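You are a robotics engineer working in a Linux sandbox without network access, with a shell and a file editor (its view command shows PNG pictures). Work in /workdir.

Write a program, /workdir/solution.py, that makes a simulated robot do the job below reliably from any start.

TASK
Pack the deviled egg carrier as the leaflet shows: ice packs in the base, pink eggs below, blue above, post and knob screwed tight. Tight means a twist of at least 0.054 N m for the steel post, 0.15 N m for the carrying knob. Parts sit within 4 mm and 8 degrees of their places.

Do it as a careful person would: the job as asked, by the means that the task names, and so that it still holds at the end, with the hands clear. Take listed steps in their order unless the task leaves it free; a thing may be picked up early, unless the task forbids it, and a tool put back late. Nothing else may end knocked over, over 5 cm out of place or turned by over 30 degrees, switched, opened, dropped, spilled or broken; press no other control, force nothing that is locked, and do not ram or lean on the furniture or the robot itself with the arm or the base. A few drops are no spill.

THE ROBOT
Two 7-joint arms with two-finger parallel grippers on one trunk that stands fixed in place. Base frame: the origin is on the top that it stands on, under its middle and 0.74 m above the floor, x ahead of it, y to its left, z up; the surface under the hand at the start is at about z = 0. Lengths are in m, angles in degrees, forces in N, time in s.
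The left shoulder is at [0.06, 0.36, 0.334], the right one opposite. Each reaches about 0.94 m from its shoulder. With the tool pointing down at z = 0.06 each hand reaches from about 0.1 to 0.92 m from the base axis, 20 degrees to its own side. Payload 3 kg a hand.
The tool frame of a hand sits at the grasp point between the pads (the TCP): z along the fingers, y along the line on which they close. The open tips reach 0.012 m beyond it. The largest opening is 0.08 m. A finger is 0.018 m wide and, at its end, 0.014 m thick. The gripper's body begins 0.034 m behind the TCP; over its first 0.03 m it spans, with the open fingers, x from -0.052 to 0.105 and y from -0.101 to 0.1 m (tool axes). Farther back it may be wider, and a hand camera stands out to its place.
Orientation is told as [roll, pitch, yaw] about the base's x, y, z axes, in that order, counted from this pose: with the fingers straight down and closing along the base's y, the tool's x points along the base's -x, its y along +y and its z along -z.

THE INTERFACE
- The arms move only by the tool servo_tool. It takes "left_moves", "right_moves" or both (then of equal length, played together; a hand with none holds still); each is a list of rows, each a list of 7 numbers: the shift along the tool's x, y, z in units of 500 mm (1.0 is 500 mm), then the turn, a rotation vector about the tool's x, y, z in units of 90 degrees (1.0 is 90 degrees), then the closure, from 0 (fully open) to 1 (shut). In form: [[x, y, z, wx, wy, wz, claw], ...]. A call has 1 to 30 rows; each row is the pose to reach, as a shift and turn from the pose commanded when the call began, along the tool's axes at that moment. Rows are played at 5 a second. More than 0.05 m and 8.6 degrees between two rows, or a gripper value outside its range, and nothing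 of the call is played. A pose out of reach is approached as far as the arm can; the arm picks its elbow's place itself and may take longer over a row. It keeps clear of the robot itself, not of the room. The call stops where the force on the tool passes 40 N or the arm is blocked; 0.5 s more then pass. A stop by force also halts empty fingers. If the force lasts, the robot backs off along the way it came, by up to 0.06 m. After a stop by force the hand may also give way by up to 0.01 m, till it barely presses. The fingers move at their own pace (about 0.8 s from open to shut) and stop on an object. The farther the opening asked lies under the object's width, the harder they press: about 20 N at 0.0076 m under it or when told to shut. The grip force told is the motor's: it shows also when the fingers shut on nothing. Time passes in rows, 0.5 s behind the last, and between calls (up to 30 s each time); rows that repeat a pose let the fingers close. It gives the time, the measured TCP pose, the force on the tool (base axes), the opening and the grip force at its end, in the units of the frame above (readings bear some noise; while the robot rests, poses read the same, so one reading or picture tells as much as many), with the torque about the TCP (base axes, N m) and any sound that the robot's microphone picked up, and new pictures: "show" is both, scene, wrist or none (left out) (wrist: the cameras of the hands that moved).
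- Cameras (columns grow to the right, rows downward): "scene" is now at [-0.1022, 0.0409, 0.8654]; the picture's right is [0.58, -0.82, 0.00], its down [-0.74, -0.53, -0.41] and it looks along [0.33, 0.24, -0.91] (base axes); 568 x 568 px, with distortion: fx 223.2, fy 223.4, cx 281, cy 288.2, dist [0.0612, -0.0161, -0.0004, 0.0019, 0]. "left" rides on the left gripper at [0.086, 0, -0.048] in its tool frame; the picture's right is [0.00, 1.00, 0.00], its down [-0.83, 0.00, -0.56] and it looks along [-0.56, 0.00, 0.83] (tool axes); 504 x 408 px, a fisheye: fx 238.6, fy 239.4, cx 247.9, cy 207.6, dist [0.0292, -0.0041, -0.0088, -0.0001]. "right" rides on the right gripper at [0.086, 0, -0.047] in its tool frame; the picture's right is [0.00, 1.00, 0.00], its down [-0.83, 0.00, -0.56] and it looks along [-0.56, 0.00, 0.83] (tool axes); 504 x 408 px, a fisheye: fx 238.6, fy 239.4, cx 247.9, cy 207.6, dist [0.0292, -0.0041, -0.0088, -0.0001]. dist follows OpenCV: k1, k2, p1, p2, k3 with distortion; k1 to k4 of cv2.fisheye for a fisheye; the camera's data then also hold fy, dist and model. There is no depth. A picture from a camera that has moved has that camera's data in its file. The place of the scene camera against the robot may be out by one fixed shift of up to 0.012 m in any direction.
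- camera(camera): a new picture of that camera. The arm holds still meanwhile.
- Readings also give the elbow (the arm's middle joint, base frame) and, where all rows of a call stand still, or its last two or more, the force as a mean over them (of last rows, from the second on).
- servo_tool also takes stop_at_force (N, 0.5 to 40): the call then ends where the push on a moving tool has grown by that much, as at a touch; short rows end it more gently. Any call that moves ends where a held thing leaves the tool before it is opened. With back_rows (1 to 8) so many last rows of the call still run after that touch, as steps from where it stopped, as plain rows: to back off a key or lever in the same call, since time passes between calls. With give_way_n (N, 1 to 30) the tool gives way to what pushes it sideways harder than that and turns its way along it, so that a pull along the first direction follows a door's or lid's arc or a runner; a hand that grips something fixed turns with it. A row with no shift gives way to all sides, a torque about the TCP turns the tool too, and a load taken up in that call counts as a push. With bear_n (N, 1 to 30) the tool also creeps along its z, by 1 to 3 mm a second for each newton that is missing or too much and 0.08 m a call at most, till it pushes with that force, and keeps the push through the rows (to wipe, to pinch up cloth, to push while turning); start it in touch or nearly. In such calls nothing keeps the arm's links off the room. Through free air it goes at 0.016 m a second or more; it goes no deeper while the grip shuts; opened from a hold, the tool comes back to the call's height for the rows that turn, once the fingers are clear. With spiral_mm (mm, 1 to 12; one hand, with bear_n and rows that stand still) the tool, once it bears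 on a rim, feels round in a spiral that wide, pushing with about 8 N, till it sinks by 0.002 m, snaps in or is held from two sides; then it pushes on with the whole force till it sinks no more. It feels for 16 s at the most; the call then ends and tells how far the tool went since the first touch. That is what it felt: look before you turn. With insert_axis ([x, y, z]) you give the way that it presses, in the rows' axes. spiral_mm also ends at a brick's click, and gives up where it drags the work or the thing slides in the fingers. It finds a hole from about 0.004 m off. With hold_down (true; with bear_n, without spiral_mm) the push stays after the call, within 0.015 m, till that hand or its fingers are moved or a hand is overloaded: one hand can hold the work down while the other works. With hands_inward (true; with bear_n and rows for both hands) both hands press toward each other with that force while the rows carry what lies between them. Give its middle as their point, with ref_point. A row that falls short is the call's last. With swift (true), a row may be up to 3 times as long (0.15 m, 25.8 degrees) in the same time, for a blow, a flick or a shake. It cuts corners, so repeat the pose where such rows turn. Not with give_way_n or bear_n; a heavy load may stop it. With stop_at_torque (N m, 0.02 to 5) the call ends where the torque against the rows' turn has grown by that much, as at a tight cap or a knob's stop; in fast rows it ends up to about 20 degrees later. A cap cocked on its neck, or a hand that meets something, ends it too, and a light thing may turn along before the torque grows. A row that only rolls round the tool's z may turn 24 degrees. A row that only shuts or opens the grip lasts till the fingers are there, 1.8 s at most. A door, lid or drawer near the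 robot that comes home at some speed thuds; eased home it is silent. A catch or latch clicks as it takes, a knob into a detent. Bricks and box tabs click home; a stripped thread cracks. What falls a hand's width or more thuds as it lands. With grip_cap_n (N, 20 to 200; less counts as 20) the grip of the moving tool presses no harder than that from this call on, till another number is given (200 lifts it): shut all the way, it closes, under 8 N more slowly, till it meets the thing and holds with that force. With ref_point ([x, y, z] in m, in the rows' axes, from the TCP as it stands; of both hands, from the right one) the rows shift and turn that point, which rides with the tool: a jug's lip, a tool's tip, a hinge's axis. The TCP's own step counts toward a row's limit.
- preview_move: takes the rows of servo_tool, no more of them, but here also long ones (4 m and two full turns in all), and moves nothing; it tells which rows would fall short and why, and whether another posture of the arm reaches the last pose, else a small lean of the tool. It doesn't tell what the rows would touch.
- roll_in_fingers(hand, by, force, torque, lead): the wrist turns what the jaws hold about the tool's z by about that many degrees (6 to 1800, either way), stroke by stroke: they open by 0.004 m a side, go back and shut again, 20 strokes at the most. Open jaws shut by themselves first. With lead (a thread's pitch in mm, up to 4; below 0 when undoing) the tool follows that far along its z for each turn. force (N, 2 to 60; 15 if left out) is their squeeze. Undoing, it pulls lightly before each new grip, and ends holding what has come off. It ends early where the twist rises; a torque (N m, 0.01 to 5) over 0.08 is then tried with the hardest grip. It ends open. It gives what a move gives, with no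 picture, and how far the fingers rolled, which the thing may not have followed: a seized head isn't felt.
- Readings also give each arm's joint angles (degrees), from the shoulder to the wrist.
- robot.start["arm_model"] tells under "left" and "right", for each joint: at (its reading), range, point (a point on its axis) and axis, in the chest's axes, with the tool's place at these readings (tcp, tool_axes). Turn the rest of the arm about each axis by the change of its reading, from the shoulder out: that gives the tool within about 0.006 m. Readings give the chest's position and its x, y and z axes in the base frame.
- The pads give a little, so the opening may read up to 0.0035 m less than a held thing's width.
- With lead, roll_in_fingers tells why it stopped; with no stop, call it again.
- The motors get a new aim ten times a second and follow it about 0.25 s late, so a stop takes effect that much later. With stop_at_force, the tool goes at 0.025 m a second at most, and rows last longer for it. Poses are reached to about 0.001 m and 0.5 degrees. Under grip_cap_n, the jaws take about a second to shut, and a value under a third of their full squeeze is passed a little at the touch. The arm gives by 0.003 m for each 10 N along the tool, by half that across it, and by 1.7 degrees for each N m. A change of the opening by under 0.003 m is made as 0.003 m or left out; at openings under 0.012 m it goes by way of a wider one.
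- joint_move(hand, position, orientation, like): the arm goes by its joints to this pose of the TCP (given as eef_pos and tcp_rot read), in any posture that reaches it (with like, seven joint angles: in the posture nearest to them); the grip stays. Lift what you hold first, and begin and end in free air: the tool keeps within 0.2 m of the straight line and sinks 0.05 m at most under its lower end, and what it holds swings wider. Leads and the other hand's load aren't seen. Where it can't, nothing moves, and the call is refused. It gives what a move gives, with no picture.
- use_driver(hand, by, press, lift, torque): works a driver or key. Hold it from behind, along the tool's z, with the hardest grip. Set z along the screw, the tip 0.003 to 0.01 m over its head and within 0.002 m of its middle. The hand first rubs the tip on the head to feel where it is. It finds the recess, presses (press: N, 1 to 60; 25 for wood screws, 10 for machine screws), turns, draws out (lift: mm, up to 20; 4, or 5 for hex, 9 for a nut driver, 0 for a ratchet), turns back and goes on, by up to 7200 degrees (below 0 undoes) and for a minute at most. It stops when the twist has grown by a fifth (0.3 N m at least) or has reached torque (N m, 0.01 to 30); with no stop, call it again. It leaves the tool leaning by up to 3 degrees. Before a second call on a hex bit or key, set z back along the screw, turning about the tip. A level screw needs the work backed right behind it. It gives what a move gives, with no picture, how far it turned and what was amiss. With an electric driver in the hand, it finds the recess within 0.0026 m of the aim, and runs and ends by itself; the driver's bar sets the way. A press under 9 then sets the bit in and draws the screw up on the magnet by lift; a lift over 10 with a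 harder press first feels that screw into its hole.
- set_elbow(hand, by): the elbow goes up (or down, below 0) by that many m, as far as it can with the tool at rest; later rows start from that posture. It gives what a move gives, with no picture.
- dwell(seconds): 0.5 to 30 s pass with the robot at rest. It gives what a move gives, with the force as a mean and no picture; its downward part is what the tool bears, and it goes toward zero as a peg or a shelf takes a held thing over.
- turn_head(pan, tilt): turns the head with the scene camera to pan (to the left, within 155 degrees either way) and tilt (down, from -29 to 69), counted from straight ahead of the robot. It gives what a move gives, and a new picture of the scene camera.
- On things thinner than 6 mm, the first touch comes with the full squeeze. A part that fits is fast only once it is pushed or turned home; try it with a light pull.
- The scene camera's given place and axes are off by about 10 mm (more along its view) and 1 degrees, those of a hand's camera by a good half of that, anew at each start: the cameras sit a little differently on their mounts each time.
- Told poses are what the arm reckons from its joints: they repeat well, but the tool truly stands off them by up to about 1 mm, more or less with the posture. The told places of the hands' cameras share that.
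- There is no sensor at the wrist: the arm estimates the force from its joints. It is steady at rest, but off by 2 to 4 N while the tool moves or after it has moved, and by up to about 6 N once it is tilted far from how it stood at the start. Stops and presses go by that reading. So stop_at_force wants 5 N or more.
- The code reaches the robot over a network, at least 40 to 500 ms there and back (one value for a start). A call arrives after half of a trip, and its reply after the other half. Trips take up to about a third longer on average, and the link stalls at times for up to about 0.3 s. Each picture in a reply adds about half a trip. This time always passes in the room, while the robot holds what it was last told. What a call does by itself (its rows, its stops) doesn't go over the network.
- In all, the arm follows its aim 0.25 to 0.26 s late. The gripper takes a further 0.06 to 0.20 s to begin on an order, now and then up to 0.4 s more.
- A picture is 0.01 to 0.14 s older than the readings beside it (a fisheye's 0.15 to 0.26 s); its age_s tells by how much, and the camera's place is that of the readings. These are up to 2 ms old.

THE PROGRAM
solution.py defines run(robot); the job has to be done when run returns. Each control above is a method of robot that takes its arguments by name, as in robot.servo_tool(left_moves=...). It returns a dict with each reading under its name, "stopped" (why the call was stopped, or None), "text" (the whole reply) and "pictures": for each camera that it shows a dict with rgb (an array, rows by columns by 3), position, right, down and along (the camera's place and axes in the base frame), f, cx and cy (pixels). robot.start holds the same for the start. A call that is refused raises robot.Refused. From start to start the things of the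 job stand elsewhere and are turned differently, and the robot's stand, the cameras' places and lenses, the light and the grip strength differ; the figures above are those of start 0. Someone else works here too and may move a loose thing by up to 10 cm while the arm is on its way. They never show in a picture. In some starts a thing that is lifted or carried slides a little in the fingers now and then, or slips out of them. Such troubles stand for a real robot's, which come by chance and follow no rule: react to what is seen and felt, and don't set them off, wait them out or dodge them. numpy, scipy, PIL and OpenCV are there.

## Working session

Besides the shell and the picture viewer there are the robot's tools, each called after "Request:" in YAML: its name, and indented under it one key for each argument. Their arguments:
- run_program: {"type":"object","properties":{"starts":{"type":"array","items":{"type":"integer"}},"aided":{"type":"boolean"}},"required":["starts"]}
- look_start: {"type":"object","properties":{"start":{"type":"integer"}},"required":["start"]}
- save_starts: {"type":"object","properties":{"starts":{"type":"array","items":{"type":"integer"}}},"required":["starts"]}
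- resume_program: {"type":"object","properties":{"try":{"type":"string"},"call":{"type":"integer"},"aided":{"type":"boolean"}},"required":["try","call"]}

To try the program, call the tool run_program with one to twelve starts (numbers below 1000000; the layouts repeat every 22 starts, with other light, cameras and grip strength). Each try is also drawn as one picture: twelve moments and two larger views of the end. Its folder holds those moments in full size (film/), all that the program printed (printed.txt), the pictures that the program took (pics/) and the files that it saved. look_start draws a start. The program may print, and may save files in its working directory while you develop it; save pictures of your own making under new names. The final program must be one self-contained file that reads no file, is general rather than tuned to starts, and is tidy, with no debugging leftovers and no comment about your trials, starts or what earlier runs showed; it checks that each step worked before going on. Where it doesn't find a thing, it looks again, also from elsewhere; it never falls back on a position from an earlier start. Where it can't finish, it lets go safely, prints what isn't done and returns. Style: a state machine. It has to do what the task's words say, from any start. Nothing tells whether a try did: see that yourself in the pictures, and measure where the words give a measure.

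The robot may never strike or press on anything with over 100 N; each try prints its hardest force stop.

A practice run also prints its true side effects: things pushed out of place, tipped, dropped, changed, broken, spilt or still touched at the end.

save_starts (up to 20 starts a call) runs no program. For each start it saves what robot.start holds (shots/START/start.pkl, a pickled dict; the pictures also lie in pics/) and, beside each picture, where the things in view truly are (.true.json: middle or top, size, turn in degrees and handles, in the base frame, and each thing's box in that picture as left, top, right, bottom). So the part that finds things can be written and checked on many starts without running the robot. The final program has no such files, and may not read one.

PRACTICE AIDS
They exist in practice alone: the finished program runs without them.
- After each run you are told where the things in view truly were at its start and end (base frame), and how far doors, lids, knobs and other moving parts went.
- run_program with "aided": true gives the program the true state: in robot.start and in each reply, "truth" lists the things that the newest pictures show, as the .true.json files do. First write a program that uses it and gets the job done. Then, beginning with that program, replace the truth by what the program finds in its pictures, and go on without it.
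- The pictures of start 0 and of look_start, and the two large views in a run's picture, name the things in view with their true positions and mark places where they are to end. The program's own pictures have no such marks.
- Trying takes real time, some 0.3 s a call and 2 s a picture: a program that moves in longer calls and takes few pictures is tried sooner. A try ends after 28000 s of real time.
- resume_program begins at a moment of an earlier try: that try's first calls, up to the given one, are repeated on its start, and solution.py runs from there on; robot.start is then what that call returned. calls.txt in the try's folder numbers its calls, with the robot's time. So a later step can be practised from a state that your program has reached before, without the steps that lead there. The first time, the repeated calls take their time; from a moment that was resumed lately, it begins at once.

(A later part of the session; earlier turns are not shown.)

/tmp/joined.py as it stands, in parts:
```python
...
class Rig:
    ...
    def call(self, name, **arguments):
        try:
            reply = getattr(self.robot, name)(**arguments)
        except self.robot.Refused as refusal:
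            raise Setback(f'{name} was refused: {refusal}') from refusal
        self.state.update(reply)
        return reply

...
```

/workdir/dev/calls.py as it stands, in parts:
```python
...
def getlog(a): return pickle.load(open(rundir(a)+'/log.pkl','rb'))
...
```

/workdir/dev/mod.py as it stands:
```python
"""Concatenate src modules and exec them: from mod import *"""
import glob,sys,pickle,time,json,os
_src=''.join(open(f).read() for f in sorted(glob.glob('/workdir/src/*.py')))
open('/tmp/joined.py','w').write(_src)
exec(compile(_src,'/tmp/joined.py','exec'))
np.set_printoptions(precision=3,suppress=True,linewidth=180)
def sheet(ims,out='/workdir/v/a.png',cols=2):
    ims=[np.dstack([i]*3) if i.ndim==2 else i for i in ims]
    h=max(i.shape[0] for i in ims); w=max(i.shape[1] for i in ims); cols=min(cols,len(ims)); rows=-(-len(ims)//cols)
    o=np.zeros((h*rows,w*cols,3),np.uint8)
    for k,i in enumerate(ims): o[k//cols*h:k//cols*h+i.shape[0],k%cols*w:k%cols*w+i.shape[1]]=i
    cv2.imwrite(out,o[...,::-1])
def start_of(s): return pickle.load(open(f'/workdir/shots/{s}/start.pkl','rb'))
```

```bash
cd /workdir; cat src/h_plan.py
```

```text
# ---------------------------------------------------------------------------------------------------------------------
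# Planning: which hand takes a thing how, and by way of which spot
# ---------------------------------------------------------------------------------------------------------------------

HOVER = .075
AWKWARD = 4.5
SMALL_PARTS = (PACK, TRAY, PINK, BLUE, KNOB)


@dataclass(frozen=True, eq=False)
class Grip:
    tool: np.ndarray  # the tool's pose in the thing's frame
    width: float
    cost: float


@dataclass(frozen=True, eq=False)
class Handling:
    grips: list
    play: float            # how much wider than the thing the fingers open to take it
    release: float         # how much wider they open to let it go
    rise: float = .04      # the straight lift that takes it clear
    tips: tuple = (SAME,)  # poses, from how it lies, into which the closing fingers may tip it


def grips(height, yaws, leans, width, along=0., cost=0.):
    return [Grip(pose(along, 0, height, yaw) @ DOWN @ pose(pitch=lean), width, cost + (lean / 40) ** 2 + (lean < 0) / 2)
            for yaw in yaws for lean in leans]


def egg_grips(yaw):
    width = np.hypot(.0537 * np.sin(np.radians(yaw)), .041 * np.cos(np.radians(yaw)))
    cost = (abs(wrapped(yaw, 90)) / 20) ** 1.5 + .7 * abs(np.sin(np.radians(yaw)))
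    return [grip for height, extra in ((.02, 0), (.023, .6))
            for grip in grips(height, [yaw], (0, 15, 30, 45, 55, -15), width, cost=cost + extra)]


def tipped(roll):
    """An ice pack tipped about one of its long lower edges."""
    edge = -np.sign(roll) * .011
    return pose(y=edge, z=.001) @ pose(roll=roll) @ pose(y=-edge)


ALL_ROUND = range(0, 360, 15)
EGG_HANDLING = Handling([grip for yaw in ALL_ROUND for grip in egg_grips(yaw)], .013, .007)
HANDLING = {
    BASE: Handling(grips(.025, (80, 90, 100, 260, 270, 280), (0, 10, 20, -10), .024), .012, .011, .045),
    PACK: Handling([grip for along in (-.026, .026) for grip in grips(.022, (0, 180), (0, 15, -15), .0293, along)],
                   .016, .005, tips=(SAME, tipped(12), tipped(-12), tipped(20), tipped(-20))),
    TRAY: Handling(grips(.04, ALL_ROUND, (0, 12, 24, -12), .0215), .02, .012),
    PINK: EGG_HANDLING,
    BLUE: EGG_HANDLING,
    POST: Handling(grips(.099, ALL_ROUND, (0, 15, 30, 45, -15), .0113), .022, .018, .05),
    COVER: Handling(grips(.1065, ALL_ROUND, (0,), .0338) + grips(.1085, ALL_ROUND, (12, -12), .0338, cost=1), .02, .016),
    KNOB: Handling(grips(.025, ALL_ROUND, (0, 12, 24, -12), .0367), .018, .014),
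}


@dataclass(frozen=True, eq=False)
class Goal:
    frames: list           # poses, all as good, at which a thing may be let go
    rise: float = .04      # from how far above it is lowered
    inside: tuple = ()     # things into which the fingers reach
    upright: bool = False  # whether the tool has to point straight down


@dataclass(frozen=True, eq=False)
class Landing:
    """A tool pose at a thing, with the postures before and after: drawn back empty, and raised with the load."""
    tool: np.ndarray
    hover: np.ndarray
    raised: np.ndarray
    cost: float


@dataclass(frozen=True, eq=False)
class Plan:
    hand: str
    thing: Thing
    grip: Grip
    goal: Goal
    take: Landing
    put: Landing
    cost: float


def load_balls(kind, in_tool):
    """Small balls spread through a held thing, in the tool's frame."""
    points = []
    for half_x, half_y, top, corner in kind.tiers:
        steps = [np.linspace(-half, half, 2 * int(half / .03) + 3) for half in (half_x - .003, half_y - .003)]
        grid = np.array(list(itertools.product(*steps, np.linspace(.004, top - .003, int(top / .04) + 2))))
        points.append(grid[plan_distance(grid, np.array([0, 0, 0, half_x, half_y, corner]))[0] < 0])
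    points = carried(in_tool, np.vstack(points))
    return np.column_stack([points, np.full(len(points), .0035)])


def carrier_box(frame, grown=0.):
    """The room that the carrier takes while it is packed."""
    return box(frame, .079 + grown, .071 + grown, .105, .004 + grown)


def unease(hand, places):
    """How far places on the table lie outside the ring in which an arm works well with the tool upright."""
    reach = np.linalg.norm(np.asarray(places)[..., :2] - SHOULDER[hand][:2], axis=-1)
    return (.36 - reach).clip(0) + (reach - .68).clip(0)


def landings(space, tool, rise, estimate):
    """A few unlike ways for the arm to land at a tool pose."""
    found, options = [], space.free_postures(tool)
    least = strain(postures(space.hand, tool)).min()
    for _ in range(8):
        if not len(options) or len(found) > 2:
            break
        joints, unlike = options[0], 10
        ends = [nearest_posture(space.hand, end, joints, 45) for end in (tool @ pose(z=-HOVER), shifted(tool, (0, 0, rise)))]
        if all(end is not None for end in ends):
            gap = space.arm_gap(link_frames(space.hand, [joints, *ends])).min()
            if gap > 0:
                found.append(Landing(tool, *ends, estimate + strain([joints, *ends]).max() - least + max(0., 1 - gap / .02)))
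                unlike = 60
        options = options[np.abs(options - joints).max(1) > unlike]
    return found


@dataclass(eq=False)
class Take:
    """One way to take a thing up. The arm's postures are only worked out once they are wanted."""
    space: Space
    grip: Grip
    tool: np.ndarray
    rise: float
    estimate: float

    @cached_property
    def landings(self):
        return landings(self.space, self.tool, self.rise, self.estimate)


def easiest(takes):
    """The way to take a thing that costs least once the arm's postures are worked out, and that cost."""
    best = None, np.inf
    for take in takes:
        if take.estimate < best[1] - .2:
            best = min([best] + [(take, landing.cost) for landing in take.landings], key=lambda each: each[1])
    return best


class Planner:
    def __init__(self, table, parked):
        self.table, self.parked = table, parked
        self.shunned = []  # hands and tool poses at which something went wrong

    def space(self, hand, without=(), extra=(), **options):
        return Space(hand, self.table.walls, [*self.table.boxes(without), *extra], self.parked[OTHER[hand]], **options)

    def loaded_space(self, hand, thing, in_tool, opening):
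        return self.space(hand, self.riders(thing), opening=opening, load=load_balls(thing.kind, in_tool),
                          load_up=in_tool[:3, 2])

    def riders(self, thing):
        return self.table.stack if thing in self.table.stack else [thing]

    def estimates(self, space, tools, openings, rise):
        """For tool poses, a lower bound of the cost of landing there: infinite where hand or reach forbid it."""
        tracks = np.stack([tools @ pose(z=-back) for back in (0, .02, .045, HOVER)]
                          + [shifted(tools, (0, 0, rise * share)) for share in (.4, 1)], 1)
        shapes = np.array([hand_shape(opening) for opening in openings])[:, None]
        costs = np.full(len(tools), np.inf)
        for i in np.flatnonzero(space.tool_gap(tracks[:, :1], shapes)[:, 0] > 0):
            options = postures(space.hand, tools[i])
            if len(options) and (gap := space.tool_gap(tracks[i], shapes[i]).min()) > 0:
                setbacks = sum(hand == space.hand and apart(tool, tools[i]) < .02 and turn_between(tool, tools[i]) < 25
                               for hand, tool in self.shunned)
                to_trunk = ball_gap(placed_balls(tracks[i], shapes[i]), TRUNK_BALLS).min()
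                costs[i] = (strain(options).min() + 2 * max(0., 1 - gap / .007) ** 2
                            + 20 * max(0., 1 - to_trunk / .03) ** 2 + 2 * setbacks ** 2)
        return costs

    def takes(self, thing, extra=(), without=()):
        """The ways to take a thing up, the likeliest first."""
        handling, found = HANDLING[thing.kind], []
        ways = list(itertools.product(handling.grips, handling.tips))
        tools = np.array([thing.frame @ tip @ grip.tool for grip, tip in ways])
        for hand in HANDS:
            space = self.space(hand, [*self.riders(thing), *without], extra)
            costs = self.estimates(space, tools, [grip.width + handling.play for grip, _ in ways], handling.rise)
            found += [Take(space, grip, tool, handling.rise, cost + grip.cost + tilt_of(tip) / 15)
                      for cost, (grip, tip), tool in zip(costs, ways, tools) if cost < np.inf]
        return sorted(found, key=lambda take: take.estimate)

    def direct(self, thing, goal, takes, joints=None, limit=np.inf):
        """The cheapest plan to bring a thing to a goal in one grip. Given the arms' joints, the routes are checked.

        The search works out a take, then a tool pose at the goal, then the routes, always where the cost is least.
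        """
        spaces = {hand: self.space(hand, [*self.riders(thing), *goal.inside]) for hand in HANDS}
        order, routes = itertools.count(), 0
        queue = [(take.estimate, next(order), take) for take in takes if not goal.upright or tilt_of(take.grip.tool) < 1]
        while queue and queue[0][0] < limit and routes < 6 and next(order) < 2500:
            item = heapq.heappop(queue)[2]
            if isinstance(item, Plan):
                if joints is None or self.has_routes(item, joints[item.hand]):
                    return item
                routes += 1
            elif isinstance(item, Take):
                tools = np.array(goal.frames) @ item.grip.tool
                openings = [item.grip.width + HANDLING[thing.kind].release] * len(tools)
                costs = self.estimates(spaces[item.space.hand], tools, openings, goal.rise) if item.landings else ()
                for cost, tool in sorted(zip(costs, tools), key=lambda each: each[0])[:4]:
                    heapq.heappush(queue, (item.landings[0].cost + cost, next(order), (item, tool, cost)))
            else:
                take, tool, cost = item
                for up, down in itertools.product(take.landings, landings(spaces[take.space.hand], tool, goal.rise, cost)):
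                    change = np.abs(up.raised - down.raised)
                    if change[:6].max() < 130:
                        plan = Plan(take.space.hand, thing, take.grip, goal, up, down, up.cost + down.cost + change.max() / 300)
                        heapq.heappush(queue, (plan.cost, next(order), plan))
        return None

    def has_routes(self, plan, joints):
        empty = self.space(plan.hand, opening=plan.grip.width + HANDLING[plan.thing.kind].play)
        loaded = self.loaded_space(plan.hand, plan.thing, np.linalg.inv(plan.grip.tool), plan.grip.width)
        return bool(loaded.route(plan.take.raised, plan.put.raised) and empty.route(joints, plan.take.hover))

    def free_spots(self, thing, hands, kept_free):
        """Poses on the bare table where a thing has room, within easy reach of some hands; the best first."""
        boxes = np.array(ROBOT_FEET + self.table.boxes([thing]) + list(kept_free))
        places = table_grid(np.arange(.1, self.table.walls[0] - .12, .015), np.arange(-.3, self.table.walls[1] - .08, .015))
        places, spots = places.reshape(-1, 3), []
        for yaw in (0, 45, 90, 135) if thing.kind.turns else (0,):
            underside = load_balls(thing.kind, pose(yaw=yaw))
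            underside = underside[underside[:, 2] == underside[:, 2].min()]
            gaps = box_gap(np.pad(places, ((0, 0), (0, 1)))[:, None] + underside, boxes)
            costs = 15 * sum(unease(hand, places) for hand in hands) - 25 * gaps + np.linalg.norm(places - thing.frame[:3, 3], axis=1)
            costs[gaps < .01] = np.inf
            for _ in range(6):
                best = np.argmin(costs)
                if costs[best] < np.inf:
                    spots.append((costs[best], pose(*places[best], yaw)))
                    costs[np.linalg.norm(places - places[best], axis=1) < .05] = np.inf
        return [frame for _, frame in sorted(spots, key=lambda spot: spot[0])]

    def by_way_of_spot(self, thing, goal, takes, joints, kept_free, limit=np.inf):
        """The plan that sets a thing down on a spot from which it gets to its goal well, or None."""
        take = easiest(takes)[0]
        if not take or thing.kind in (BASE, POST):
            return None
        hands = {take.space.hand, min(HANDS, key=lambda hand: unease(hand, goal.frames[0][:3, 3]))}
        best, lying, found = None, thing.frame, 0
        for spot in self.free_spots(thing, hands, kept_free)[:16]:
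            frames = [spot @ turn @ tip for tip in HANDLING[thing.kind].tips[:3]
                      for turn in ([SAME, HALF_TURN] if thing.kind.turns else [pose(yaw=yaw) for yaw in ALL_ROUND[::2]])]
            first = self.direct(thing, Goal(frames), takes, joints, limit - 1)
            if first:
                thing.frame = spot
                second = self.direct(thing, goal, self.takes(thing), limit=limit - first.cost)
                thing.frame = lying
                if second:
                    best, limit, found = first, first.cost + second.cost, found + 1
            if found > 1:
                break
        return best

    def setting_aside(self, thing, place, joints, kept_free=()):
        """The plan that takes a thing to a spot from which it can later be brought to the carrier's place, or None."""
        above = Goal([shifted(place, (0, 0, .11))])
        return self.by_way_of_spot(thing, above, self.takes(thing), joints, [carrier_box(place, .05), *kept_free])

    def unblocking(self, thing, joints, limit):
        """The plan that sets aside a small part which keeps the hands from taking a thing more cheaply, or None."""
        small = [other for other in self.table.loose if other.kind in SMALL_PARTS and other is not thing]
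        take, cost = easiest(self.takes(thing, without=small))
        if cost >= limit:
            return None
        lane = box(level(take.tool @ pose(z=-.1)), .17, .13, .1)
        opening = take.grip.width + HANDLING[thing.kind].play
        for blocker in small:
            space = self.space(take.space.hand, [thing] + [other for other in small if other is not blocker])
            estimate = self.estimates(space, take.tool[None], [opening], take.rise)[0]
            if estimate == np.inf or not landings(space, take.tool, take.rise, estimate):
                plan = self.setting_aside(blocker, self.table.base.frame, joints, [lane])
                if plan:
                    return plan
        return None

    def upright_over(self, thing, height, opening):
        """The hand and the landing that set the tool upright at some height in a packed part, with room to turn it."""
        tools, found = np.array([thing.frame @ pose(z=height, yaw=yaw) @ DOWN for yaw in ALL_ROUND]), []
        for hand in HANDS:
            space = self.space(hand, [thing, self.table.base])
            for tool, cost in zip(tools, self.estimates(space, tools, [opening] * len(tools), HOVER)):
                for landing in landings(space, tool, HOVER, cost) if cost < np.inf else ():
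                    off_middle = abs(landing.hover[6] - (JOINT_LOW[6] + JOINT_HIGH[6]) / 2)
                    found.append((landing.cost + off_middle / 60 + 30 * unease(hand, tool[:3, 3]), hand, landing))
        if not found:
            raise Trouble(f'no hand gets at the {thing.kind.name} from above')
        return min(found, key=lambda each: each[0])[1:]

    def toward(self, things, goal, joints):
        """The next move that brings one of some like things to a goal or nearer to it, or None."""
        takes = {thing: self.takes(thing) for thing in things}
        at_hand = sorted((thing for thing in things if takes[thing]), key=lambda thing: takes[thing][0].estimate)
        best, kept_free = None, [carrier_box(self.table.base.frame, .03)]
        for thing in at_hand:
            best = self.direct(thing, goal, takes[thing], joints, best.cost - .5 if best else np.inf) or best
        for thing in at_hand if not best or best.cost > AWKWARD else ():
            first = self.by_way_of_spot(thing, goal, takes[thing], joints, kept_free, best.cost if best else np.inf)
            if first:
                best = first
                break
        for thing in things if not best or best.take.cost > AWKWARD else ():
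            first = self.unblocking(thing, joints, best.take.cost - 1.5 if best else np.inf)
            if first:
                return first
        return best
```

```bash
cd /workdir; cat dev/rec.py dev/fits.py dev/stats.py dev/worst.py dev/resume.py; ls runs | tail -15; ls runs/042_start7
```

```text
class Recorder:
    """Development only: logs every call and reply, and every close fit."""
    def __init__(self, robot):
        import time
        self.r, self.start, self.Refused, self.log, self.t0, self.clock = robot, robot.start, robot.Refused, [('start', {}, robot.start)], time.time(), time.time
        self.fits, self.notes, self.marks = [], [], []
        if not all(h in (robot.start.get('pictures') or {}) for h in HANDS):
            pictures = {h: self.camera(camera=h)['pictures'][h] for h in HANDS}
            self.start = dict(self.dwell(seconds=.5), pictures=pictures); self.log[0] = ('start', {}, self.start)
    def __getattr__(self, name):
        def call(**k):
            try:
                reply = getattr(self.r, name)(**k)
            except self.Refused as e:
                self.log.append((name, k, str(e))); self.notes.append((len(self.log) - 1, 'refused ' + str(e)[:150])); raise
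            self.log.append((name, k, reply)); return reply
        return call
    def save(self, rig):
        import pickle, time
        cams = {n: (c.fix, c.wood) for n, c in rig.cameras.items()}
        pickle.dump(self.log, open('log.pkl', 'wb')); pickle.dump(dict(fits=self.fits, notes=self.notes, cams=cams, marks=self.marks), open('dev.pkl', 'wb'))
        open('notes.txt', 'w').write('\n'.join(f'{i:4d} {n}' for i, n in self.notes) + '\n')
        print('calls', len(self.log), 'real', round(self.clock() - self.t0), 'cpu', round(time.process_time()))


def snapshot(packer):
    t = packer.table; plain = lambda things: [dict(vars(x), kind=x.kind.name, frame=x.frame.tolist()) for x in things]
    return dict(walls=t.walls.tolist(), stands=np.array(t.stands).tolist(), clutter=np.array(t.clutter).tolist(), loose=plain(t.loose), stack=plain(t.stack),
                parked={h: j.tolist() for h, j in packer.parked.items()}, cams={n: (c.fix.tolist(), None if c.wood is None else c.wood.tolist()) for n, c in packer.rig.cameras.items()})


def restore(packer, s):
    kinds = {k.name: k for k in (BASE, PACK, TRAY, PINK, BLUE, POST, COVER, KNOB, BLOCK, BOARD)}
    made = lambda things: [Thing(**{k: v for k, v in dict(x, kind=kinds[x['kind']], frame=np.array(x['frame'])).items() if k in Thing.__dataclass_fields__}) for x in things]
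    t = packer.table = Table(np.array(s['walls'])); t.stands, t.clutter, t.loose, t.stack = s['stands'], s['clutter'], made(s['loose']), made(s['stack'])
    packer.tuned = True; packer.parked.update({h: np.array(j) for h, j in s['parked'].items()}); packer.planner = Planner(t, packer.parked)
    for n, (fix, wood) in s['cams'].items(): packer.rig.cameras[n].fix, packer.rig.cameras[n].wood = np.array(fix), None if wood is None else np.array(wood)


def run(robot):
    import sys, traceback
    rec = Recorder(robot); packer = Packer(rec); G = globals(); plain = G['sighted']; look = packer.rig.look
    def looked(name):
        view = look(name); view.index = len(rec.log) - 1; return view
    def logged(thing, views, table, *a, **k):
        out = plain(thing, views, table, *a, **k)
        f = sys._getframe(1); f = f.f_back if f.f_code.co_name == 'look_for' else f
        rec.fits.append(dict(state=f.f_code.co_name, step=len(table.stack), held=packer.taken_at is not None and packer.plan.thing is thing, kind=thing.kind.name, guess=thing.frame.copy(), views=[getattr(v, 'index', None) for v in views], args=a, kw=k, out=out,
                             others=[(t.kind.name, t.frame.copy()) for t in table.things([thing])]))
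        return out
    def say(words):
        rec.notes.append((len(rec.log) - 1, f'{packer.rig.state["time"]:5.0f} s  {words}'))
        if words.startswith(('trouble', 'not ', 'the carrier')): print(rec.notes[-1][1][:110])
    sat = G['sits']
    def sits_(thing, step, table, strict):
        out = sat(thing, step, table, strict); off = np.linalg.inv(nearest_seat(thing, step, table)) @ thing.frame
        if sys._getframe(1).f_code.co_name == 'check': say(f'   off by {(off[:3, 3] * 1000).round(1)} mm, turned {wrapped(yaw_of(off), 180):.1f}, tilted {tilt_of(off):.1f} {out}')
        return out
    G['sits'] = sits_
    chosen = G['next_move']
    def moved(planner, joints):
        p, step = chosen(planner, joints)
        if p: say(f'PLAN {p.hand} {p.thing.kind.name} at {p.thing.frame[:3, 3].round(3)} lean {tilt_of(p.take.tool):.0f} width {p.grip.width:.3f} cost {p.cost:.1f} ' + ('' if step else f'to {p.put.tool[:2, 3].round(3)}'))
        return p, step
    choose = packer.choose
    def choose_():
        rec.marks.append((packer.rig.state['time'], snapshot(packer)))
        if len(packer.table.stack) >= G.get('STOP_AT', 99): return None
        return choose()
    choose_.__name__ = 'choose'
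    packer.rig.look, G['sighted'], packer.say, G['next_move'], packer.choose = looked, logged, say, moved, choose_
    if 'RESUME' in G:
        restore(packer, G['RESUME']); packer.get_bearings = choose_
    try:
        G['probe'](packer) if 'probe' in G else packer.run()
    except Exception:
        rec.notes.append((len(rec.log) - 1, traceback.format_exc())); print(traceback.format_exc()[-600:])
    finally:
        rec.save(packer.rig)
"""fits.py RUN [filter]: the close fits of a run against the truth; replay(run, i) gives what is needed to redo one."""
import sys; sys.path.insert(0,'/workdir/dev')
from data import *
from calls import rundir, getlog
NAME={v.name:k for k,v in KINDS.items()}; KIND={v.name:v for v in KINDS.values()}
def height(kind): return max(t[2] for t in kind.tiers)
def truth_of(log,i,kind,near):
    L=[t for t in log[i][2].get('truth') or [] if t['name']==NAME[kind.name]]
    return min(L,key=lambda t:np.linalg.norm(np.array(t['centre'])-near[:3,3])) if L else None
def err(kind,F,t):
    if F is None or t is None: return None
    c=(F@(0,0,height(kind)/2,1))[:3]; d=level(F)[:3,:3].T@(c-t['centre'])
    return np.r_[d*1000,wrapped(yaw_of(F)-t['yaw'],360/kind.turns) if kind.turns else 0,tilt_of(F),t['tilt']]
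def fmt(e): return 'None' if e is None else '[%5.1f %5.1f %5.1f] yaw %5.1f tilt %4.1f/%4.1f'%tuple(e)
class Run:
    def __init__(s,name):
        s.dir=rundir(name); s.log=getlog(name); s.dev=pickle.load(open(s.dir+'/dev.pkl','rb')); s.fits=s.dev['fits']
        s.rig=Rig(Fake(s.log[0][2]))
        for n,(fix,wood) in s.dev['cams'].items(): s.rig.cameras[n].fix,s.rig.cameras[n].wood=fix,wood
    def view(s,i):
        for _,_,r in s.log[:i+1]: s.rig.state.update(r if isinstance(r,dict) else {})
        n,k,r=s.log[i]; v=s.rig.view_of(k['camera'],r['pictures'][k['camera']]); v.tool=s.rig.tool(k['camera']); v.index=i; return v
    def table(s,f):
        T=Table(None); T.loose=[Thing(KIND[n],F) for n,F in f['others']]; return T
if __name__=='__main__':
    for name in sys.argv[1].split(','):
        R=Run(name)
        for j,f in enumerate(R.fits):
            i=f['views'][0] if f['views'] else None
            if i is None or len(f['views'])>1: continue
            kind=KIND[f['kind']]; t=truth_of(R.log,i,kind,f['guess'])
            line=f"{j:3d} c{i} s{f['step']} {f['state'][:6]:6s} {'held' if f['held'] else '    '} {f['kind']:9s} guess {fmt(err(kind,f['guess'],t))} | out {fmt(err(kind,f['out'],t))}"
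            if len(sys.argv)<3 or all(w in line for w in sys.argv[2:]): print(line)
def draw(view,kind,frames,scale=2):
    im=cv2.resize(view.rgb,None,fx=scale,fy=scale,interpolation=cv2.INTER_CUBIC)
    for F,col in zip(frames,((255,0,0),(0,255,0),(255,255,0))):
        if F is None: continue
        for pts,_,_ in kind.outlines:
            for p in view.project(outline(view,carried(F,pts))[0]): cv2.circle(im,tuple(int(round((x+.5)*scale-.5)) for x in p),1,col,-1)
    return im
"""stats.py RUNS : error statistics of the logged close fits against the truth (fit axes; x is signed toward the camera)"""
import sys; sys.path.insert(0,'/workdir/dev')
from fits import *
import collections
G=collections.defaultdict(list)
for d in sorted(sum((glob.glob(f'/workdir/runs/{p}') for p in sys.argv[1].split(',')),[])):
    R=Run(os.path.basename(d))
    for f in R.fits:
        if not f['views'] or f['views'][0] is None or f['state'] in ('survey',): continue
        i=f['views'][-1]; kind=KIND[f['kind']]; t=truth_of(R.log,i,kind,f['guess'])
        if t is None or np.linalg.norm(np.array(t['centre'])-(f['guess']@(0,0,height(kind)/2,1))[:3])>.02: continue
        pic=next(iter(R.log[i][2]['pictures'].values())); s=np.sign((np.linalg.inv(f['guess'])@np.r_[pic['position'],1])[:2]); sg=np.r_[s,1,1]
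        e,g=err(kind,f['out'],t),err(kind,f['guess'],t)
        G[(f['state'][:12],f['kind'].split()[-1],len(f['views'])>1,f['step'] if kind in (BASE,TRAY) and f['state']!='take' and f['step'] in (9,14,15,16) else 0)].append((d[-7:],i,None if e is None else e[:4]*sg,g[:4]*sg))
f3=lambda a:' '.join('%5.1f'%x for x in a)
for k,L in sorted(G.items()):
    if len(sys.argv)>2 and not any(w in k[1] for w in sys.argv[2].split(',')): continue
    E=np.array([e for *_,e,g in L if e is not None]).reshape(-1,4); Gs=np.array([g for *_,g in L])
    print(f'{k[0]:12s} {k[1]:5s}{"*" if k[2] else " "}{k[3]:2d} n{len(E):3d}/{len(L):3d}',*(('mean',f3(E.mean(0)),'sd',f3(E.std(0)),'max',f3(np.abs(E).max(0))) if len(E) else ()),'| guess rms',f3(np.sqrt((Gs**2).mean(0))))
    if len(sys.argv)>3 and sys.argv[3] in k[0]:
        for d,i,e,g in L: print('     ',d,i,'None' if e is None else f3(e),'|',f3(g))
"""worst.py RUNS kind [state] [n] [step]: crops of the worst fits: red = fit, green = truth"""
import sys; sys.path.insert(0,'/workdir/dev')
from fits import *
out=[]; st=sys.argv[3] if len(sys.argv)>3 else ''
for d in sorted(sum((glob.glob(f'/workdir/runs/{p}') for p in sys.argv[1].split(',')),[])):
    R=Run(os.path.basename(d)); mine=[]
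    for f in R.fits:
        if not f['views'] or f['views'][0] is None or sys.argv[2] not in f['kind'] or st not in f['state'] or (len(sys.argv)>5 and f['step']!=int(sys.argv[5])): continue
        i=f['views'][-1]; kind=KIND[f['kind']]; t=truth_of(R.log,i,kind,f['guess'])
        if t is None: continue
        e=err(kind,f['out'],t); mine.append((99 if e is None else np.hypot(*e[:2]),i,f,t,e))
    for s,i,f,t,e in sorted(mine,key=lambda m:-m[0])[:1]:
        kind=KIND[f['kind']]; v=R.view(i); T=pose(*t['centre'][:2],t['centre'][2]-height(kind)/2,t['yaw']); P=np.vstack([v.project(outline(v,carried(T,p))[0]) for p,*_ in kind.outlines])
        lo,hi=P.min(0)-12,P.max(0)+12; size=470; sc=size/(hi-lo).max(); c=(lo+hi)/2; M=np.array([[sc,0,size/2-c[0]*sc],[0,sc,size/2-c[1]*sc]])
        im=cv2.warpAffine(v.rgb,M,(size,size),flags=cv2.INTER_CUBIC); im=np.uint8(255*(im/max(np.percentile(im,99),1)).clip(0,1)**.75)
        for F,col in ((T,(0,255,0)),(f['out'],(255,0,0))):
            for p,*_ in kind.outlines if F is not None else ():
                for q in v.project(outline(v,carried(F,p))[0]): cv2.circle(im,tuple(np.int32((M@np.r_[q,1])*16)),16,col,-1,cv2.LINE_AA,4)
        cv2.putText(im,f"{d[-7:]} c{i} {f['state'][:8]} "+('None' if e is None else '%.1f %.1f'%tuple(e[:2])),(3,14),0,.5,(255,255,0)); out.append((s,im))
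sheet([im for s,im in sorted(out,key=lambda o:-o[0])[:int(sys.argv[4]) if len(sys.argv)>4 else 6]],cols=3)
"""resume.py RUN TIME [STOP_AT] [probe file]: builds a solution that goes on from the last choose at or before that sim time."""
import sys,pickle,glob,os
d=sorted(glob.glob(f'/workdir/runs/*{sys.argv[1]}'))[-1]
t,s=[m for m in pickle.load(open(d+'/dev.pkl','rb'))['marks'] if m[0]<=float(sys.argv[2])+1][-1]
call=min((abs(float(l.split()[1])-t),-int(l.split()[0])) for l in open(d+'/calls.txt'))
os.system('/workdir/build.sh >/dev/null')
with open('/workdir/solution.py','a') as f:
    f.write(f'\nRESUME = {s!r}\n')
    if len(sys.argv)>3: f.write(f'STOP_AT = {sys.argv[3]}\n')
    if len(sys.argv)>4: f.write(open(sys.argv[4]).read())
print('try',os.path.basename(d),'call',-call[1],'time',t,'stack',len(s['stack']))
037_start18
038_start2
039_start18
040_start0
041_start2
042_start0
042_start1
042_start13
042_start17
042_start18
042_start2
042_start20
042_start3
042_start7
042_start8
calls.txt
dev.pkl
film
film.png
log.pkl
notes.txt
pics
printed.txt
solution.py
```

```bash
cd /workdir; cat dev/data.py dev/calls.py | head -90; for s in 7 0 3; do echo == $s; grep -n -A14 "PLAN.*cover" runs/042_start$s/notes.txt | head -24; done
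```

```text
import sys; sys.path.insert(0,'/workdir/dev')
from mod import *
class Fake:
    Refused=Exception
    def __init__(s,start): s.start=start
def load(run):
    """rig, list of (hand, view, truth) for every camera call, merged truth"""
    log=pickle.load(open(f'/workdir/runs/{run}/log.pkl','rb')); rig=Rig(Fake(log[0][2])); out=[]; T={}
    first=[rig.view_of(h,log[0][2]['pictures'][h]) for h in HANDS]
    for name,k,r in log:
        if isinstance(r,str): continue
        rig.state.update(r)
        if name=='camera':
            v=rig.view_of(k['camera'],r['pictures'][k['camera']]); v.hand=k['camera']; v.truth=r.get('truth'); v.tool=rig.tool(v.hand) if v.hand in HANDS else None; v.t=rig.state['time']; out.append(v)
            for t in r.get('truth') or []: T[(t['name'],tuple(np.round(t['centre'],2)))]=t
    return rig,first,out,list(T.values())
RUNS=sorted(os.path.basename(os.path.dirname(f)) for f in glob.glob('/workdir/runs/02[456]*/log.pkl'))
def ready(run):
    rig,first,V,T=load(run); f=f'/workdir/runs/{run}/fix.pkl'; S=[v for v in V if v.tool[2,3]>.24]
    if not os.path.exists(f):
        calibrate(S,shared_details(S)); pickle.dump({h:rig.cameras[h].fix for h in HANDS},open(f,'wb'))
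    for h,x in pickle.load(open(f,'rb')).items(): rig.cameras[h].fix=x
    for v in V+first: v.aim()
    learn_wood(S)
    return rig,S,[v for v in V if v.tool[2,3]<=.24],T
KINDS={'carrier base':BASE,'ice pack':PACK,'egg tray':TRAY,'pink deviled egg':PINK,'blue deviled egg':BLUE,'steel post':POST,'clear cover':COVER,'carrying knob':KNOB,'wooden block':BLOCK,'serving board':BOARD}
def tpose(t): return pose(*t['centre'][:2],t['foot_top_z'][0],t['yaw'])
def overlay(v,pieces,F,scale=4,pad=14,size=380):
    P=[outline(v,carried(F,p))[0] for p,*_ in pieces]; uv=v.project(np.vstack(P)); lo=uv.min(0)-pad; hi=uv.max(0)+pad; scale=size/(hi-lo).max(); c=(lo+hi)/2
    M=np.array([[scale,0,size/2-c[0]*scale],[0,scale,size/2-c[1]*scale]]); im=cv2.warpAffine(v.rgb,M,(size,size),flags=cv2.INTER_CUBIC)
    im=np.uint8(255*(im/max(np.percentile(im,99),1)).clip(0,1)**.8)
    for p in uv: cv2.circle(im,tuple(np.int32((M@np.r_[p,1])*16)),20,(255,0,0),-1,cv2.LINE_AA,4)
    return im
import sys; sys.path.insert(0,'/workdir/dev')
from mod import *
def rundir(a): return sorted(glob.glob(f'/workdir/runs/*{a}'))[-1]
def getlog(a): return pickle.load(open(rundir(a)+'/log.pkl','rb'))
def show(log,a,b):
    h='left'
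    for i in range(a,min(b+1,len(log))):
        n,k,r=log[i]
        if isinstance(r,str): print(i,n,'REFUSED',r[:200]); continue
        if n=='camera': print(i,'cam'); continue
        h=k.get('hand') or (k.get('camera') if k.get('camera') in HANDS else None) or ('left' if 'left_moves' in k else 'right' if 'right_moves' in k else h)
        ex=''
        if n=='servo_tool': m=k[h+'_moves']; ex=f"{len(m)}r {np.round(np.array(m[-1][:3])*500).astype(int).tolist()} w{(1-m[-1][6])*80:.0f} "+' '.join(f'{x[:4]}{y}' for x,y in k.items() if 'moves' not in x)
        g=lambda key:r[h+'_'+key]
        print(i,f"{r['time']:.0f}",n[:5],h[0],ex,'p',np.round(np.array(g('eef_pos'))*1000,1).tolist(),g('tcp_rot'),'F',g('ft_force'),f"w{g('gripper_width')*1000:.1f} g{g('grip_force')}",(r['stopped'] or '')[:70] if r.get('stopped') else '',[x[:80] for x in r['text'].split('\n') if not x.startswith(('left','right','chest','head','time','taken','hardest','stops so','stopped')) and x.strip()] or '')
if __name__=='__main__': show(getlog(sys.argv[1]),int(sys.argv[2]),int(sys.argv[3]))
== 7
61: 483   938 s  PLAN right cover at [ 0.402 -0.256 -0.   ] lean 0 width 0.034 cost 0.4 
62- 507   991 s  trouble in check: the base is not where it was
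63- 536  1042 s  not found: base, cover
64- 563  1092 s  not found: base, cover
65- 563  1092 s  trouble in survey: the base is not to be found
66- 590  1142 s  not found: base, cover
67- 616  1190 s  not found: base, cover
68- 616  1190 s  trouble in survey: the base is not to be found
69- 643  1241 s  not found: base, cover
70- 670  1290 s  not found: base, cover
71- 670  1290 s  trouble in survey: the base is not to be found
72- 696  1340 s  not found: base, cover
73- 723  1390 s  not found: base, cover
74- 723  1390 s  trouble in survey: the base is not to be found
75- 750  1440 s  not found: base, cover
== 0
65: 501   912 s  PLAN left cover at [ 0.545  0.07  -0.001] lean 0 width 0.034 cost 0.4 
66- 564  1013 s     off by [-4.  -0.7 -1.6] mm, turned 0.1, tilted 0.3 False
67- 564  1013 s  trouble in check: the cover does not sit right
68: 564  1013 s  PLAN left cover at [0.411 0.451 0.023] lean 0 width 0.034 cost 0.2 
69- 614  1082 s  trouble in put: the cover does not go down into its place
70- 647  1133 s  not found: base, cover
71- 675  1184 s  not found: base, cover
72- 675  1184 s  trouble in survey: the base is not to be found
73- 701  1229 s  not found: base, cover
74- 727  1274 s  not found: base, cover
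75- 727  1274 s  trouble in survey: the base is not to be found
76- 755  1324 s  not found: base, cover
77- 781  1368 s  not found: base, cover
78- 781  1368 s  trouble in survey: the base is not to be found
79- 807  1414 s  not found: base, cover
80- 835  1463 s  not found: base, cover
81- 835  1463 s  trouble in survey: the base is not to be found
82- 861  1508 s  not found: base, cover
== 3
58: 376   689 s  PLAN left cover at [ 0.417  0.056 -0.001] lean 0 width 0.034 cost 0.4 
59- 406   753 s     off by [-0.7 -1.1  7.9] mm, turned 12.9, tilted 1.0 False
60- 406   753 s  trouble in check: the cover does not sit right
61: 406   753 s  PLAN left cover at [0.414 0.447 0.032] lean 1 width 0.034 cost 0.2 
62- 455   816 s  trouble in put: the cover does not go down into its place
63- 489   866 s  not found: base, cover
64- 515   906 s  not found: base, cover
65- 515   906 s  trouble in survey: the base is not to be found
66- 541   950 s  not found: base, cover
67- 568   996 s  not found: base, cover
68- 568   996 s  trouble in survey: the base is not to be found
69- 594  1037 s  not found: base, cover
70- 620  1080 s  not found: base, cover
71- 620  1080 s  trouble in survey: the base is not to be found
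72- 648  1128 s  not found: base, cover
73- 674  1168 s  not found: base, cover
74- 674  1168 s  trouble in survey: the base is not to be found
75- 700  1212 s  not found: base, cover
```

```bash
cd /workdir; sed -n 1,400p src/b_room.py | head -170
```

```text
# ---------------------------------------------------------------------------------------------------------------------
# Free room and ways through it
# ---------------------------------------------------------------------------------------------------------------------

FAR_ENOUGH = .04
ARM_MARGIN = .025
HAND_MARGIN = .003
WALL_MARGIN = .006
TRUNK_MARGIN = .012
TRAVEL_MARGIN = .02
LOAD_TILT = 40.


def box(frame, half_x, half_y, top, corner=0., slope=0.):
    """An upright box that stands on the table, with rounded corners and a top that may rise along its x."""
    return [frame[0, 3], frame[1, 3], np.radians(yaw_of(frame)), half_x, half_y, corner, top, slope]


ROBOT_FEET = [box(pose(0, 0), .075, .045, .12, .02), box(pose(.02, .36), .115, .1, .022, .03),
              box(pose(.02, -.36), .115, .1, .022, .03)]


def plan_distance(points, boxes):
    """Signed distance in plan view between points and boxes, pair by pair, and each point's x along its box."""
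    dx, dy = points[..., 0] - boxes[..., 0], points[..., 1] - boxes[..., 1]
    cos, sin = np.cos(boxes[..., 2]), np.sin(boxes[..., 2])
    along = dx * cos + dy * sin
    qx = np.abs(along) - boxes[..., 3] + boxes[..., 5]
    qy = np.abs(dy * cos - dx * sin) - boxes[..., 4] + boxes[..., 5]
    return np.hypot(qx.clip(0), qy.clip(0)) + np.maximum(qx, qy).clip(None, 0) - boxes[..., 5], along


def box_gap(spheres, boxes):
    """For each set of balls, the least gap to any box, counted up to FAR_ENOUGH."""
    flat = spheres.reshape(-1, 4)
    gaps = np.full(len(flat), FAR_ENOUGH)
    tops = boxes[:, 6] + boxes[:, 7] * boxes[:, 3]
    low = np.flatnonzero(flat[:, 2] - flat[:, 3] < tops.max() + FAR_ENOUGH)
    reach = flat[low, 3:] + FAR_ENOUGH
    near = cdist(flat[low, :2], boxes[:, :2]) < np.hypot(boxes[:, 3], boxes[:, 4]) + reach
    ball, which = np.nonzero(near & (flat[low, 2:3] - reach < tops))
    points, boxes = flat[low[ball]], boxes[which]
    side, along = plan_distance(points, boxes)
    above = (points[:, 2] - boxes[:, 6] - boxes[:, 7] * along) / np.hypot(1, boxes[:, 7])
    distance = np.hypot(side.clip(0), above.clip(0)) + np.maximum(side, above).clip(None, 0)
    np.minimum.at(gaps, low[ball], distance - points[:, 3])
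    return gaps.reshape(spheres.shape[:-1]).min(-1)


def hand_shape(opening):
    return np.vstack([HAND_BALLS + (0, 0, 0, HAND_MARGIN), finger_balls(opening)])


class Space:
    """The room that one arm has between the table, the walls, things on the table and the rest of the robot."""

    def __init__(self, hand, walls, boxes, other_joints=None, opening=.08, load=None, load_up=None):
        self.hand, self.walls, self.load_up = hand, walls, load_up
        self.boxes = np.array(ROBOT_FEET + list(boxes))
        self.other = None if other_joints is None else whole_arm(OTHER[hand], other_joints) + (0, 0, 0, .03)
        self.tool_shape = np.vstack([hand_shape(opening)] + ([] if load is None else [load]))

    def room_gap(self, spheres):
        to_walls = (self.walls - WALL_MARGIN - spheres[..., :2]).min(-1)
        gap = np.minimum((np.minimum(to_walls, spheres[..., 2]) - spheres[..., 3]).min(-1), box_gap(spheres, self.boxes))
        return gap if self.other is None else np.minimum(gap, ball_gap(spheres, self.other))

    def tool_gap(self, tools, shapes=None):
        spheres = placed_balls(tools, self.tool_shape if shapes is None else shapes)
        return np.minimum(self.room_gap(spheres), ball_gap(spheres, TRUNK_BALLS) - TRUNK_MARGIN)

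    def arm_gap(self, frames):
        links = self.room_gap(arm_balls(self.hand, frames, (1, 2, 3, 4, 5)) + (0, 0, 0, ARM_MARGIN))
        trunk = ball_gap(arm_balls(self.hand, frames, (2, 3, 4, 5)), TRUNK_BALLS)
        upper = arm_balls(self.hand, frames, (0, 1))[..., None, :, :]
        outer = np.concatenate([arm_balls(self.hand, frames, (4, 5)) + (0, 0, 0, ARM_MARGIN),
                                placed_balls(frames[..., 7, :, :], self.tool_shape[::2])], -2)[..., None, :]
        own = (np.linalg.norm(outer[..., :3] - upper[..., :3], axis=-1) - outer[..., 3] - upper[..., 3]).min((-1, -2))
        return np.minimum(links, np.minimum(trunk, own))

    def gap(self, joints):
        frames = link_frames(self.hand, joints)
        return np.minimum(self.tool_gap(frames[..., 7, :, :]), self.arm_gap(frames))

    def free_postures(self, tool, margin=0., count=40):
        """The least strained postures at a tool pose whose links keep clear, best first."""
        options = postures(self.hand, tool)
        options = options[np.argsort(strain(options))]
        options = options[::len(options) // count + 1]
        return options[self.arm_gap(link_frames(self.hand, options)) > margin] if len(options) else options

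    def route(self, start, goal, tries=120):
        """Postures that lead from start to goal through free room, or None."""
        ends = np.array([start, goal])
        end_gaps = self.gap(ends)
        end_tilt = self.load_tilt(ends).max()

        def passable(joints):
            eased = (end_gaps - .002 + .0006 * cdist(joints, ends, 'chebyshev')).min(1)
            return (self.gap(joints) > np.minimum(eased, TRAVEL_MARGIN)) & (self.load_tilt(joints) < end_tilt + LOAD_TILT)

        def open_line(a, b):
            line = np.linspace(a, b, int(np.abs(b - a) @ (1, 1, .7, .8, .4, .4, .2) / 2.5) + 3)
            return passable(line[2::5]).all() and passable(line).all()

        if open_line(start, goal):
            return [goal]
        escapes = [(0, 0, rise) for rise in (.04, .09, .15, .22, .32)] + [(-.05, 0, .04), (0, -.05, .02)]
        tools, shares = tool_at(self.hand, ends), (.3, .5, .7)
        stops = [(shifted(tool, by), end) for tool, end in zip(tools, ends) for by in escapes]
        stops += [(shifted(tool, (0, 0, rise)), start + share * (goal - start))
                  for tool, share in zip(between(*tools, shares), shares) for rise in (.04, .15)]
        stops = [nearest_posture(self.hand, tool, like) for tool, like in stops]
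        nodes = np.array([start, goal] + [joints for joints in stops if joints is not None])
        dice = np.random.default_rng(0)
        for spread in (0, 15, 35):
            if spread:
                pairs, share = dice.choice(nodes, (2, 150)), dice.random((150, 1))
                extra = pairs[0] * share + pairs[1] * (1 - share) + dice.normal(0, spread, (150, 7))
                extra = extra.clip(JOINT_LOW + JOINT_SPARE, JOINT_HIGH - JOINT_SPARE)
                nodes = np.vstack([nodes, extra[passable(extra)][:30]])
            way = lazy_search(nodes, open_line, tries)
            if way is not None:
                return way
        return None

    def load_tilt(self, joints):
        if self.load_up is None:
            return np.zeros(len(joints))
        return np.degrees(np.arccos((tool_at(self.hand, joints)[:, 2, :3] @ self.load_up).clip(-1, 1)))


def nearest_posture(hand, tool, like, within=75.):
    """The posture at a tool pose that is most like a given one, or None if there is only a quite different one."""
    last = (like[6] + np.arange(-45, 45.1, 1.)).clip(JOINT_LOW[6] + JOINT_SPARE[6], JOINT_HIGH[6] - JOINT_SPARE[6])
    options = postures(hand, tool, last)
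    options = options[np.abs(options - like).max(1, initial=0) < within]
    return options[np.argmin(((options - like) ** 2).sum(1))] if len(options) else None


def lazy_search(nodes, open_line, tries):
    """The quickest chain from node 0 to node 1, where a link is only tested once the best chain needs it."""
    cost = cdist(nodes, nodes, 'chebyshev') + .2 * cdist(nodes, nodes) + 40
    cost[0, 1] = cost[1, 0] = 0
    tested = set()
    for _ in range(tries):
        before = dijkstra(cost, indices=1, return_predecessors=True)[1]
        if before[0] < 0:
            return None
        chain = [0]
        while chain[-1] != 1:
            chain.append(before[chain[-1]])
        for a, b in zip(chain, chain[1:]):
            if (a, b) not in tested and not open_line(nodes[a], nodes[b]):
                cost[a, b] = cost[b, a] = 0
                break
            tested.add((a, b))
        else:
            return list(nodes[chain[1:]])
    return None
```

```bash
cd /workdir; export OMP_NUM_THREADS=1; cat dev/mod.py; cat > dev/pics.py <<'E'
"""pics.py RUN:call[,call] ... : the pictures of camera calls as a sheet"""
import sys; sys.path.insert(0,'/workdir/dev')
from fits import *
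out=[]
for a in sys.argv[1:]:
    run,cs=a.split(':'); log=getlog(run)
    lo,hi=map(int,cs.split('-')) if '-' in cs else (None,None)
    for i in (range(lo,hi+1) if lo is not None else map(int,cs.split(','))):
        if log[i][0]=='camera':
            im=np.array(next(iter(log[i][2]['pictures'].values()))['rgb']).copy(); cv2.putText(im,f'{run} c{i}',(3,14),0,.5,(255,255,0)); out.append(im)
sheet(out,cols=3)
E
python3 dev/pics.py 042_start7:483-507
```

```text
"""Concatenate src modules and exec them: from mod import *"""
import glob,sys,pickle,time,json,os
_src=''.join(open(f).read() for f in sorted(glob.glob('/workdir/src/*.py')))
open('/tmp/joined.py','w').write(_src)
exec(compile(_src,'/tmp/joined.py','exec'))
np.set_printoptions(precision=3,suppress=True,linewidth=180)
def sheet(ims,out='/workdir/v/a.png',cols=2):
    ims=[np.dstack([i]*3) if i.ndim==2 else i for i in ims]
    h=max(i.shape[0] for i in ims); w=max(i.shape[1] for i in ims); cols=min(cols,len(ims)); rows=-(-len(ims)//cols)
    o=np.zeros((h*rows,w*cols,3),np.uint8)
    for k,i in enumerate(ims): o[k//cols*h:k//cols*h+i.shape[0],k%cols*w:k%cols*w+i.shape[1]]=i
    cv2.imwrite(out,o[...,::-1])
def start_of(s): return pickle.load(open(f'/workdir/shots/{s}/start.pkl','rb'))
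```

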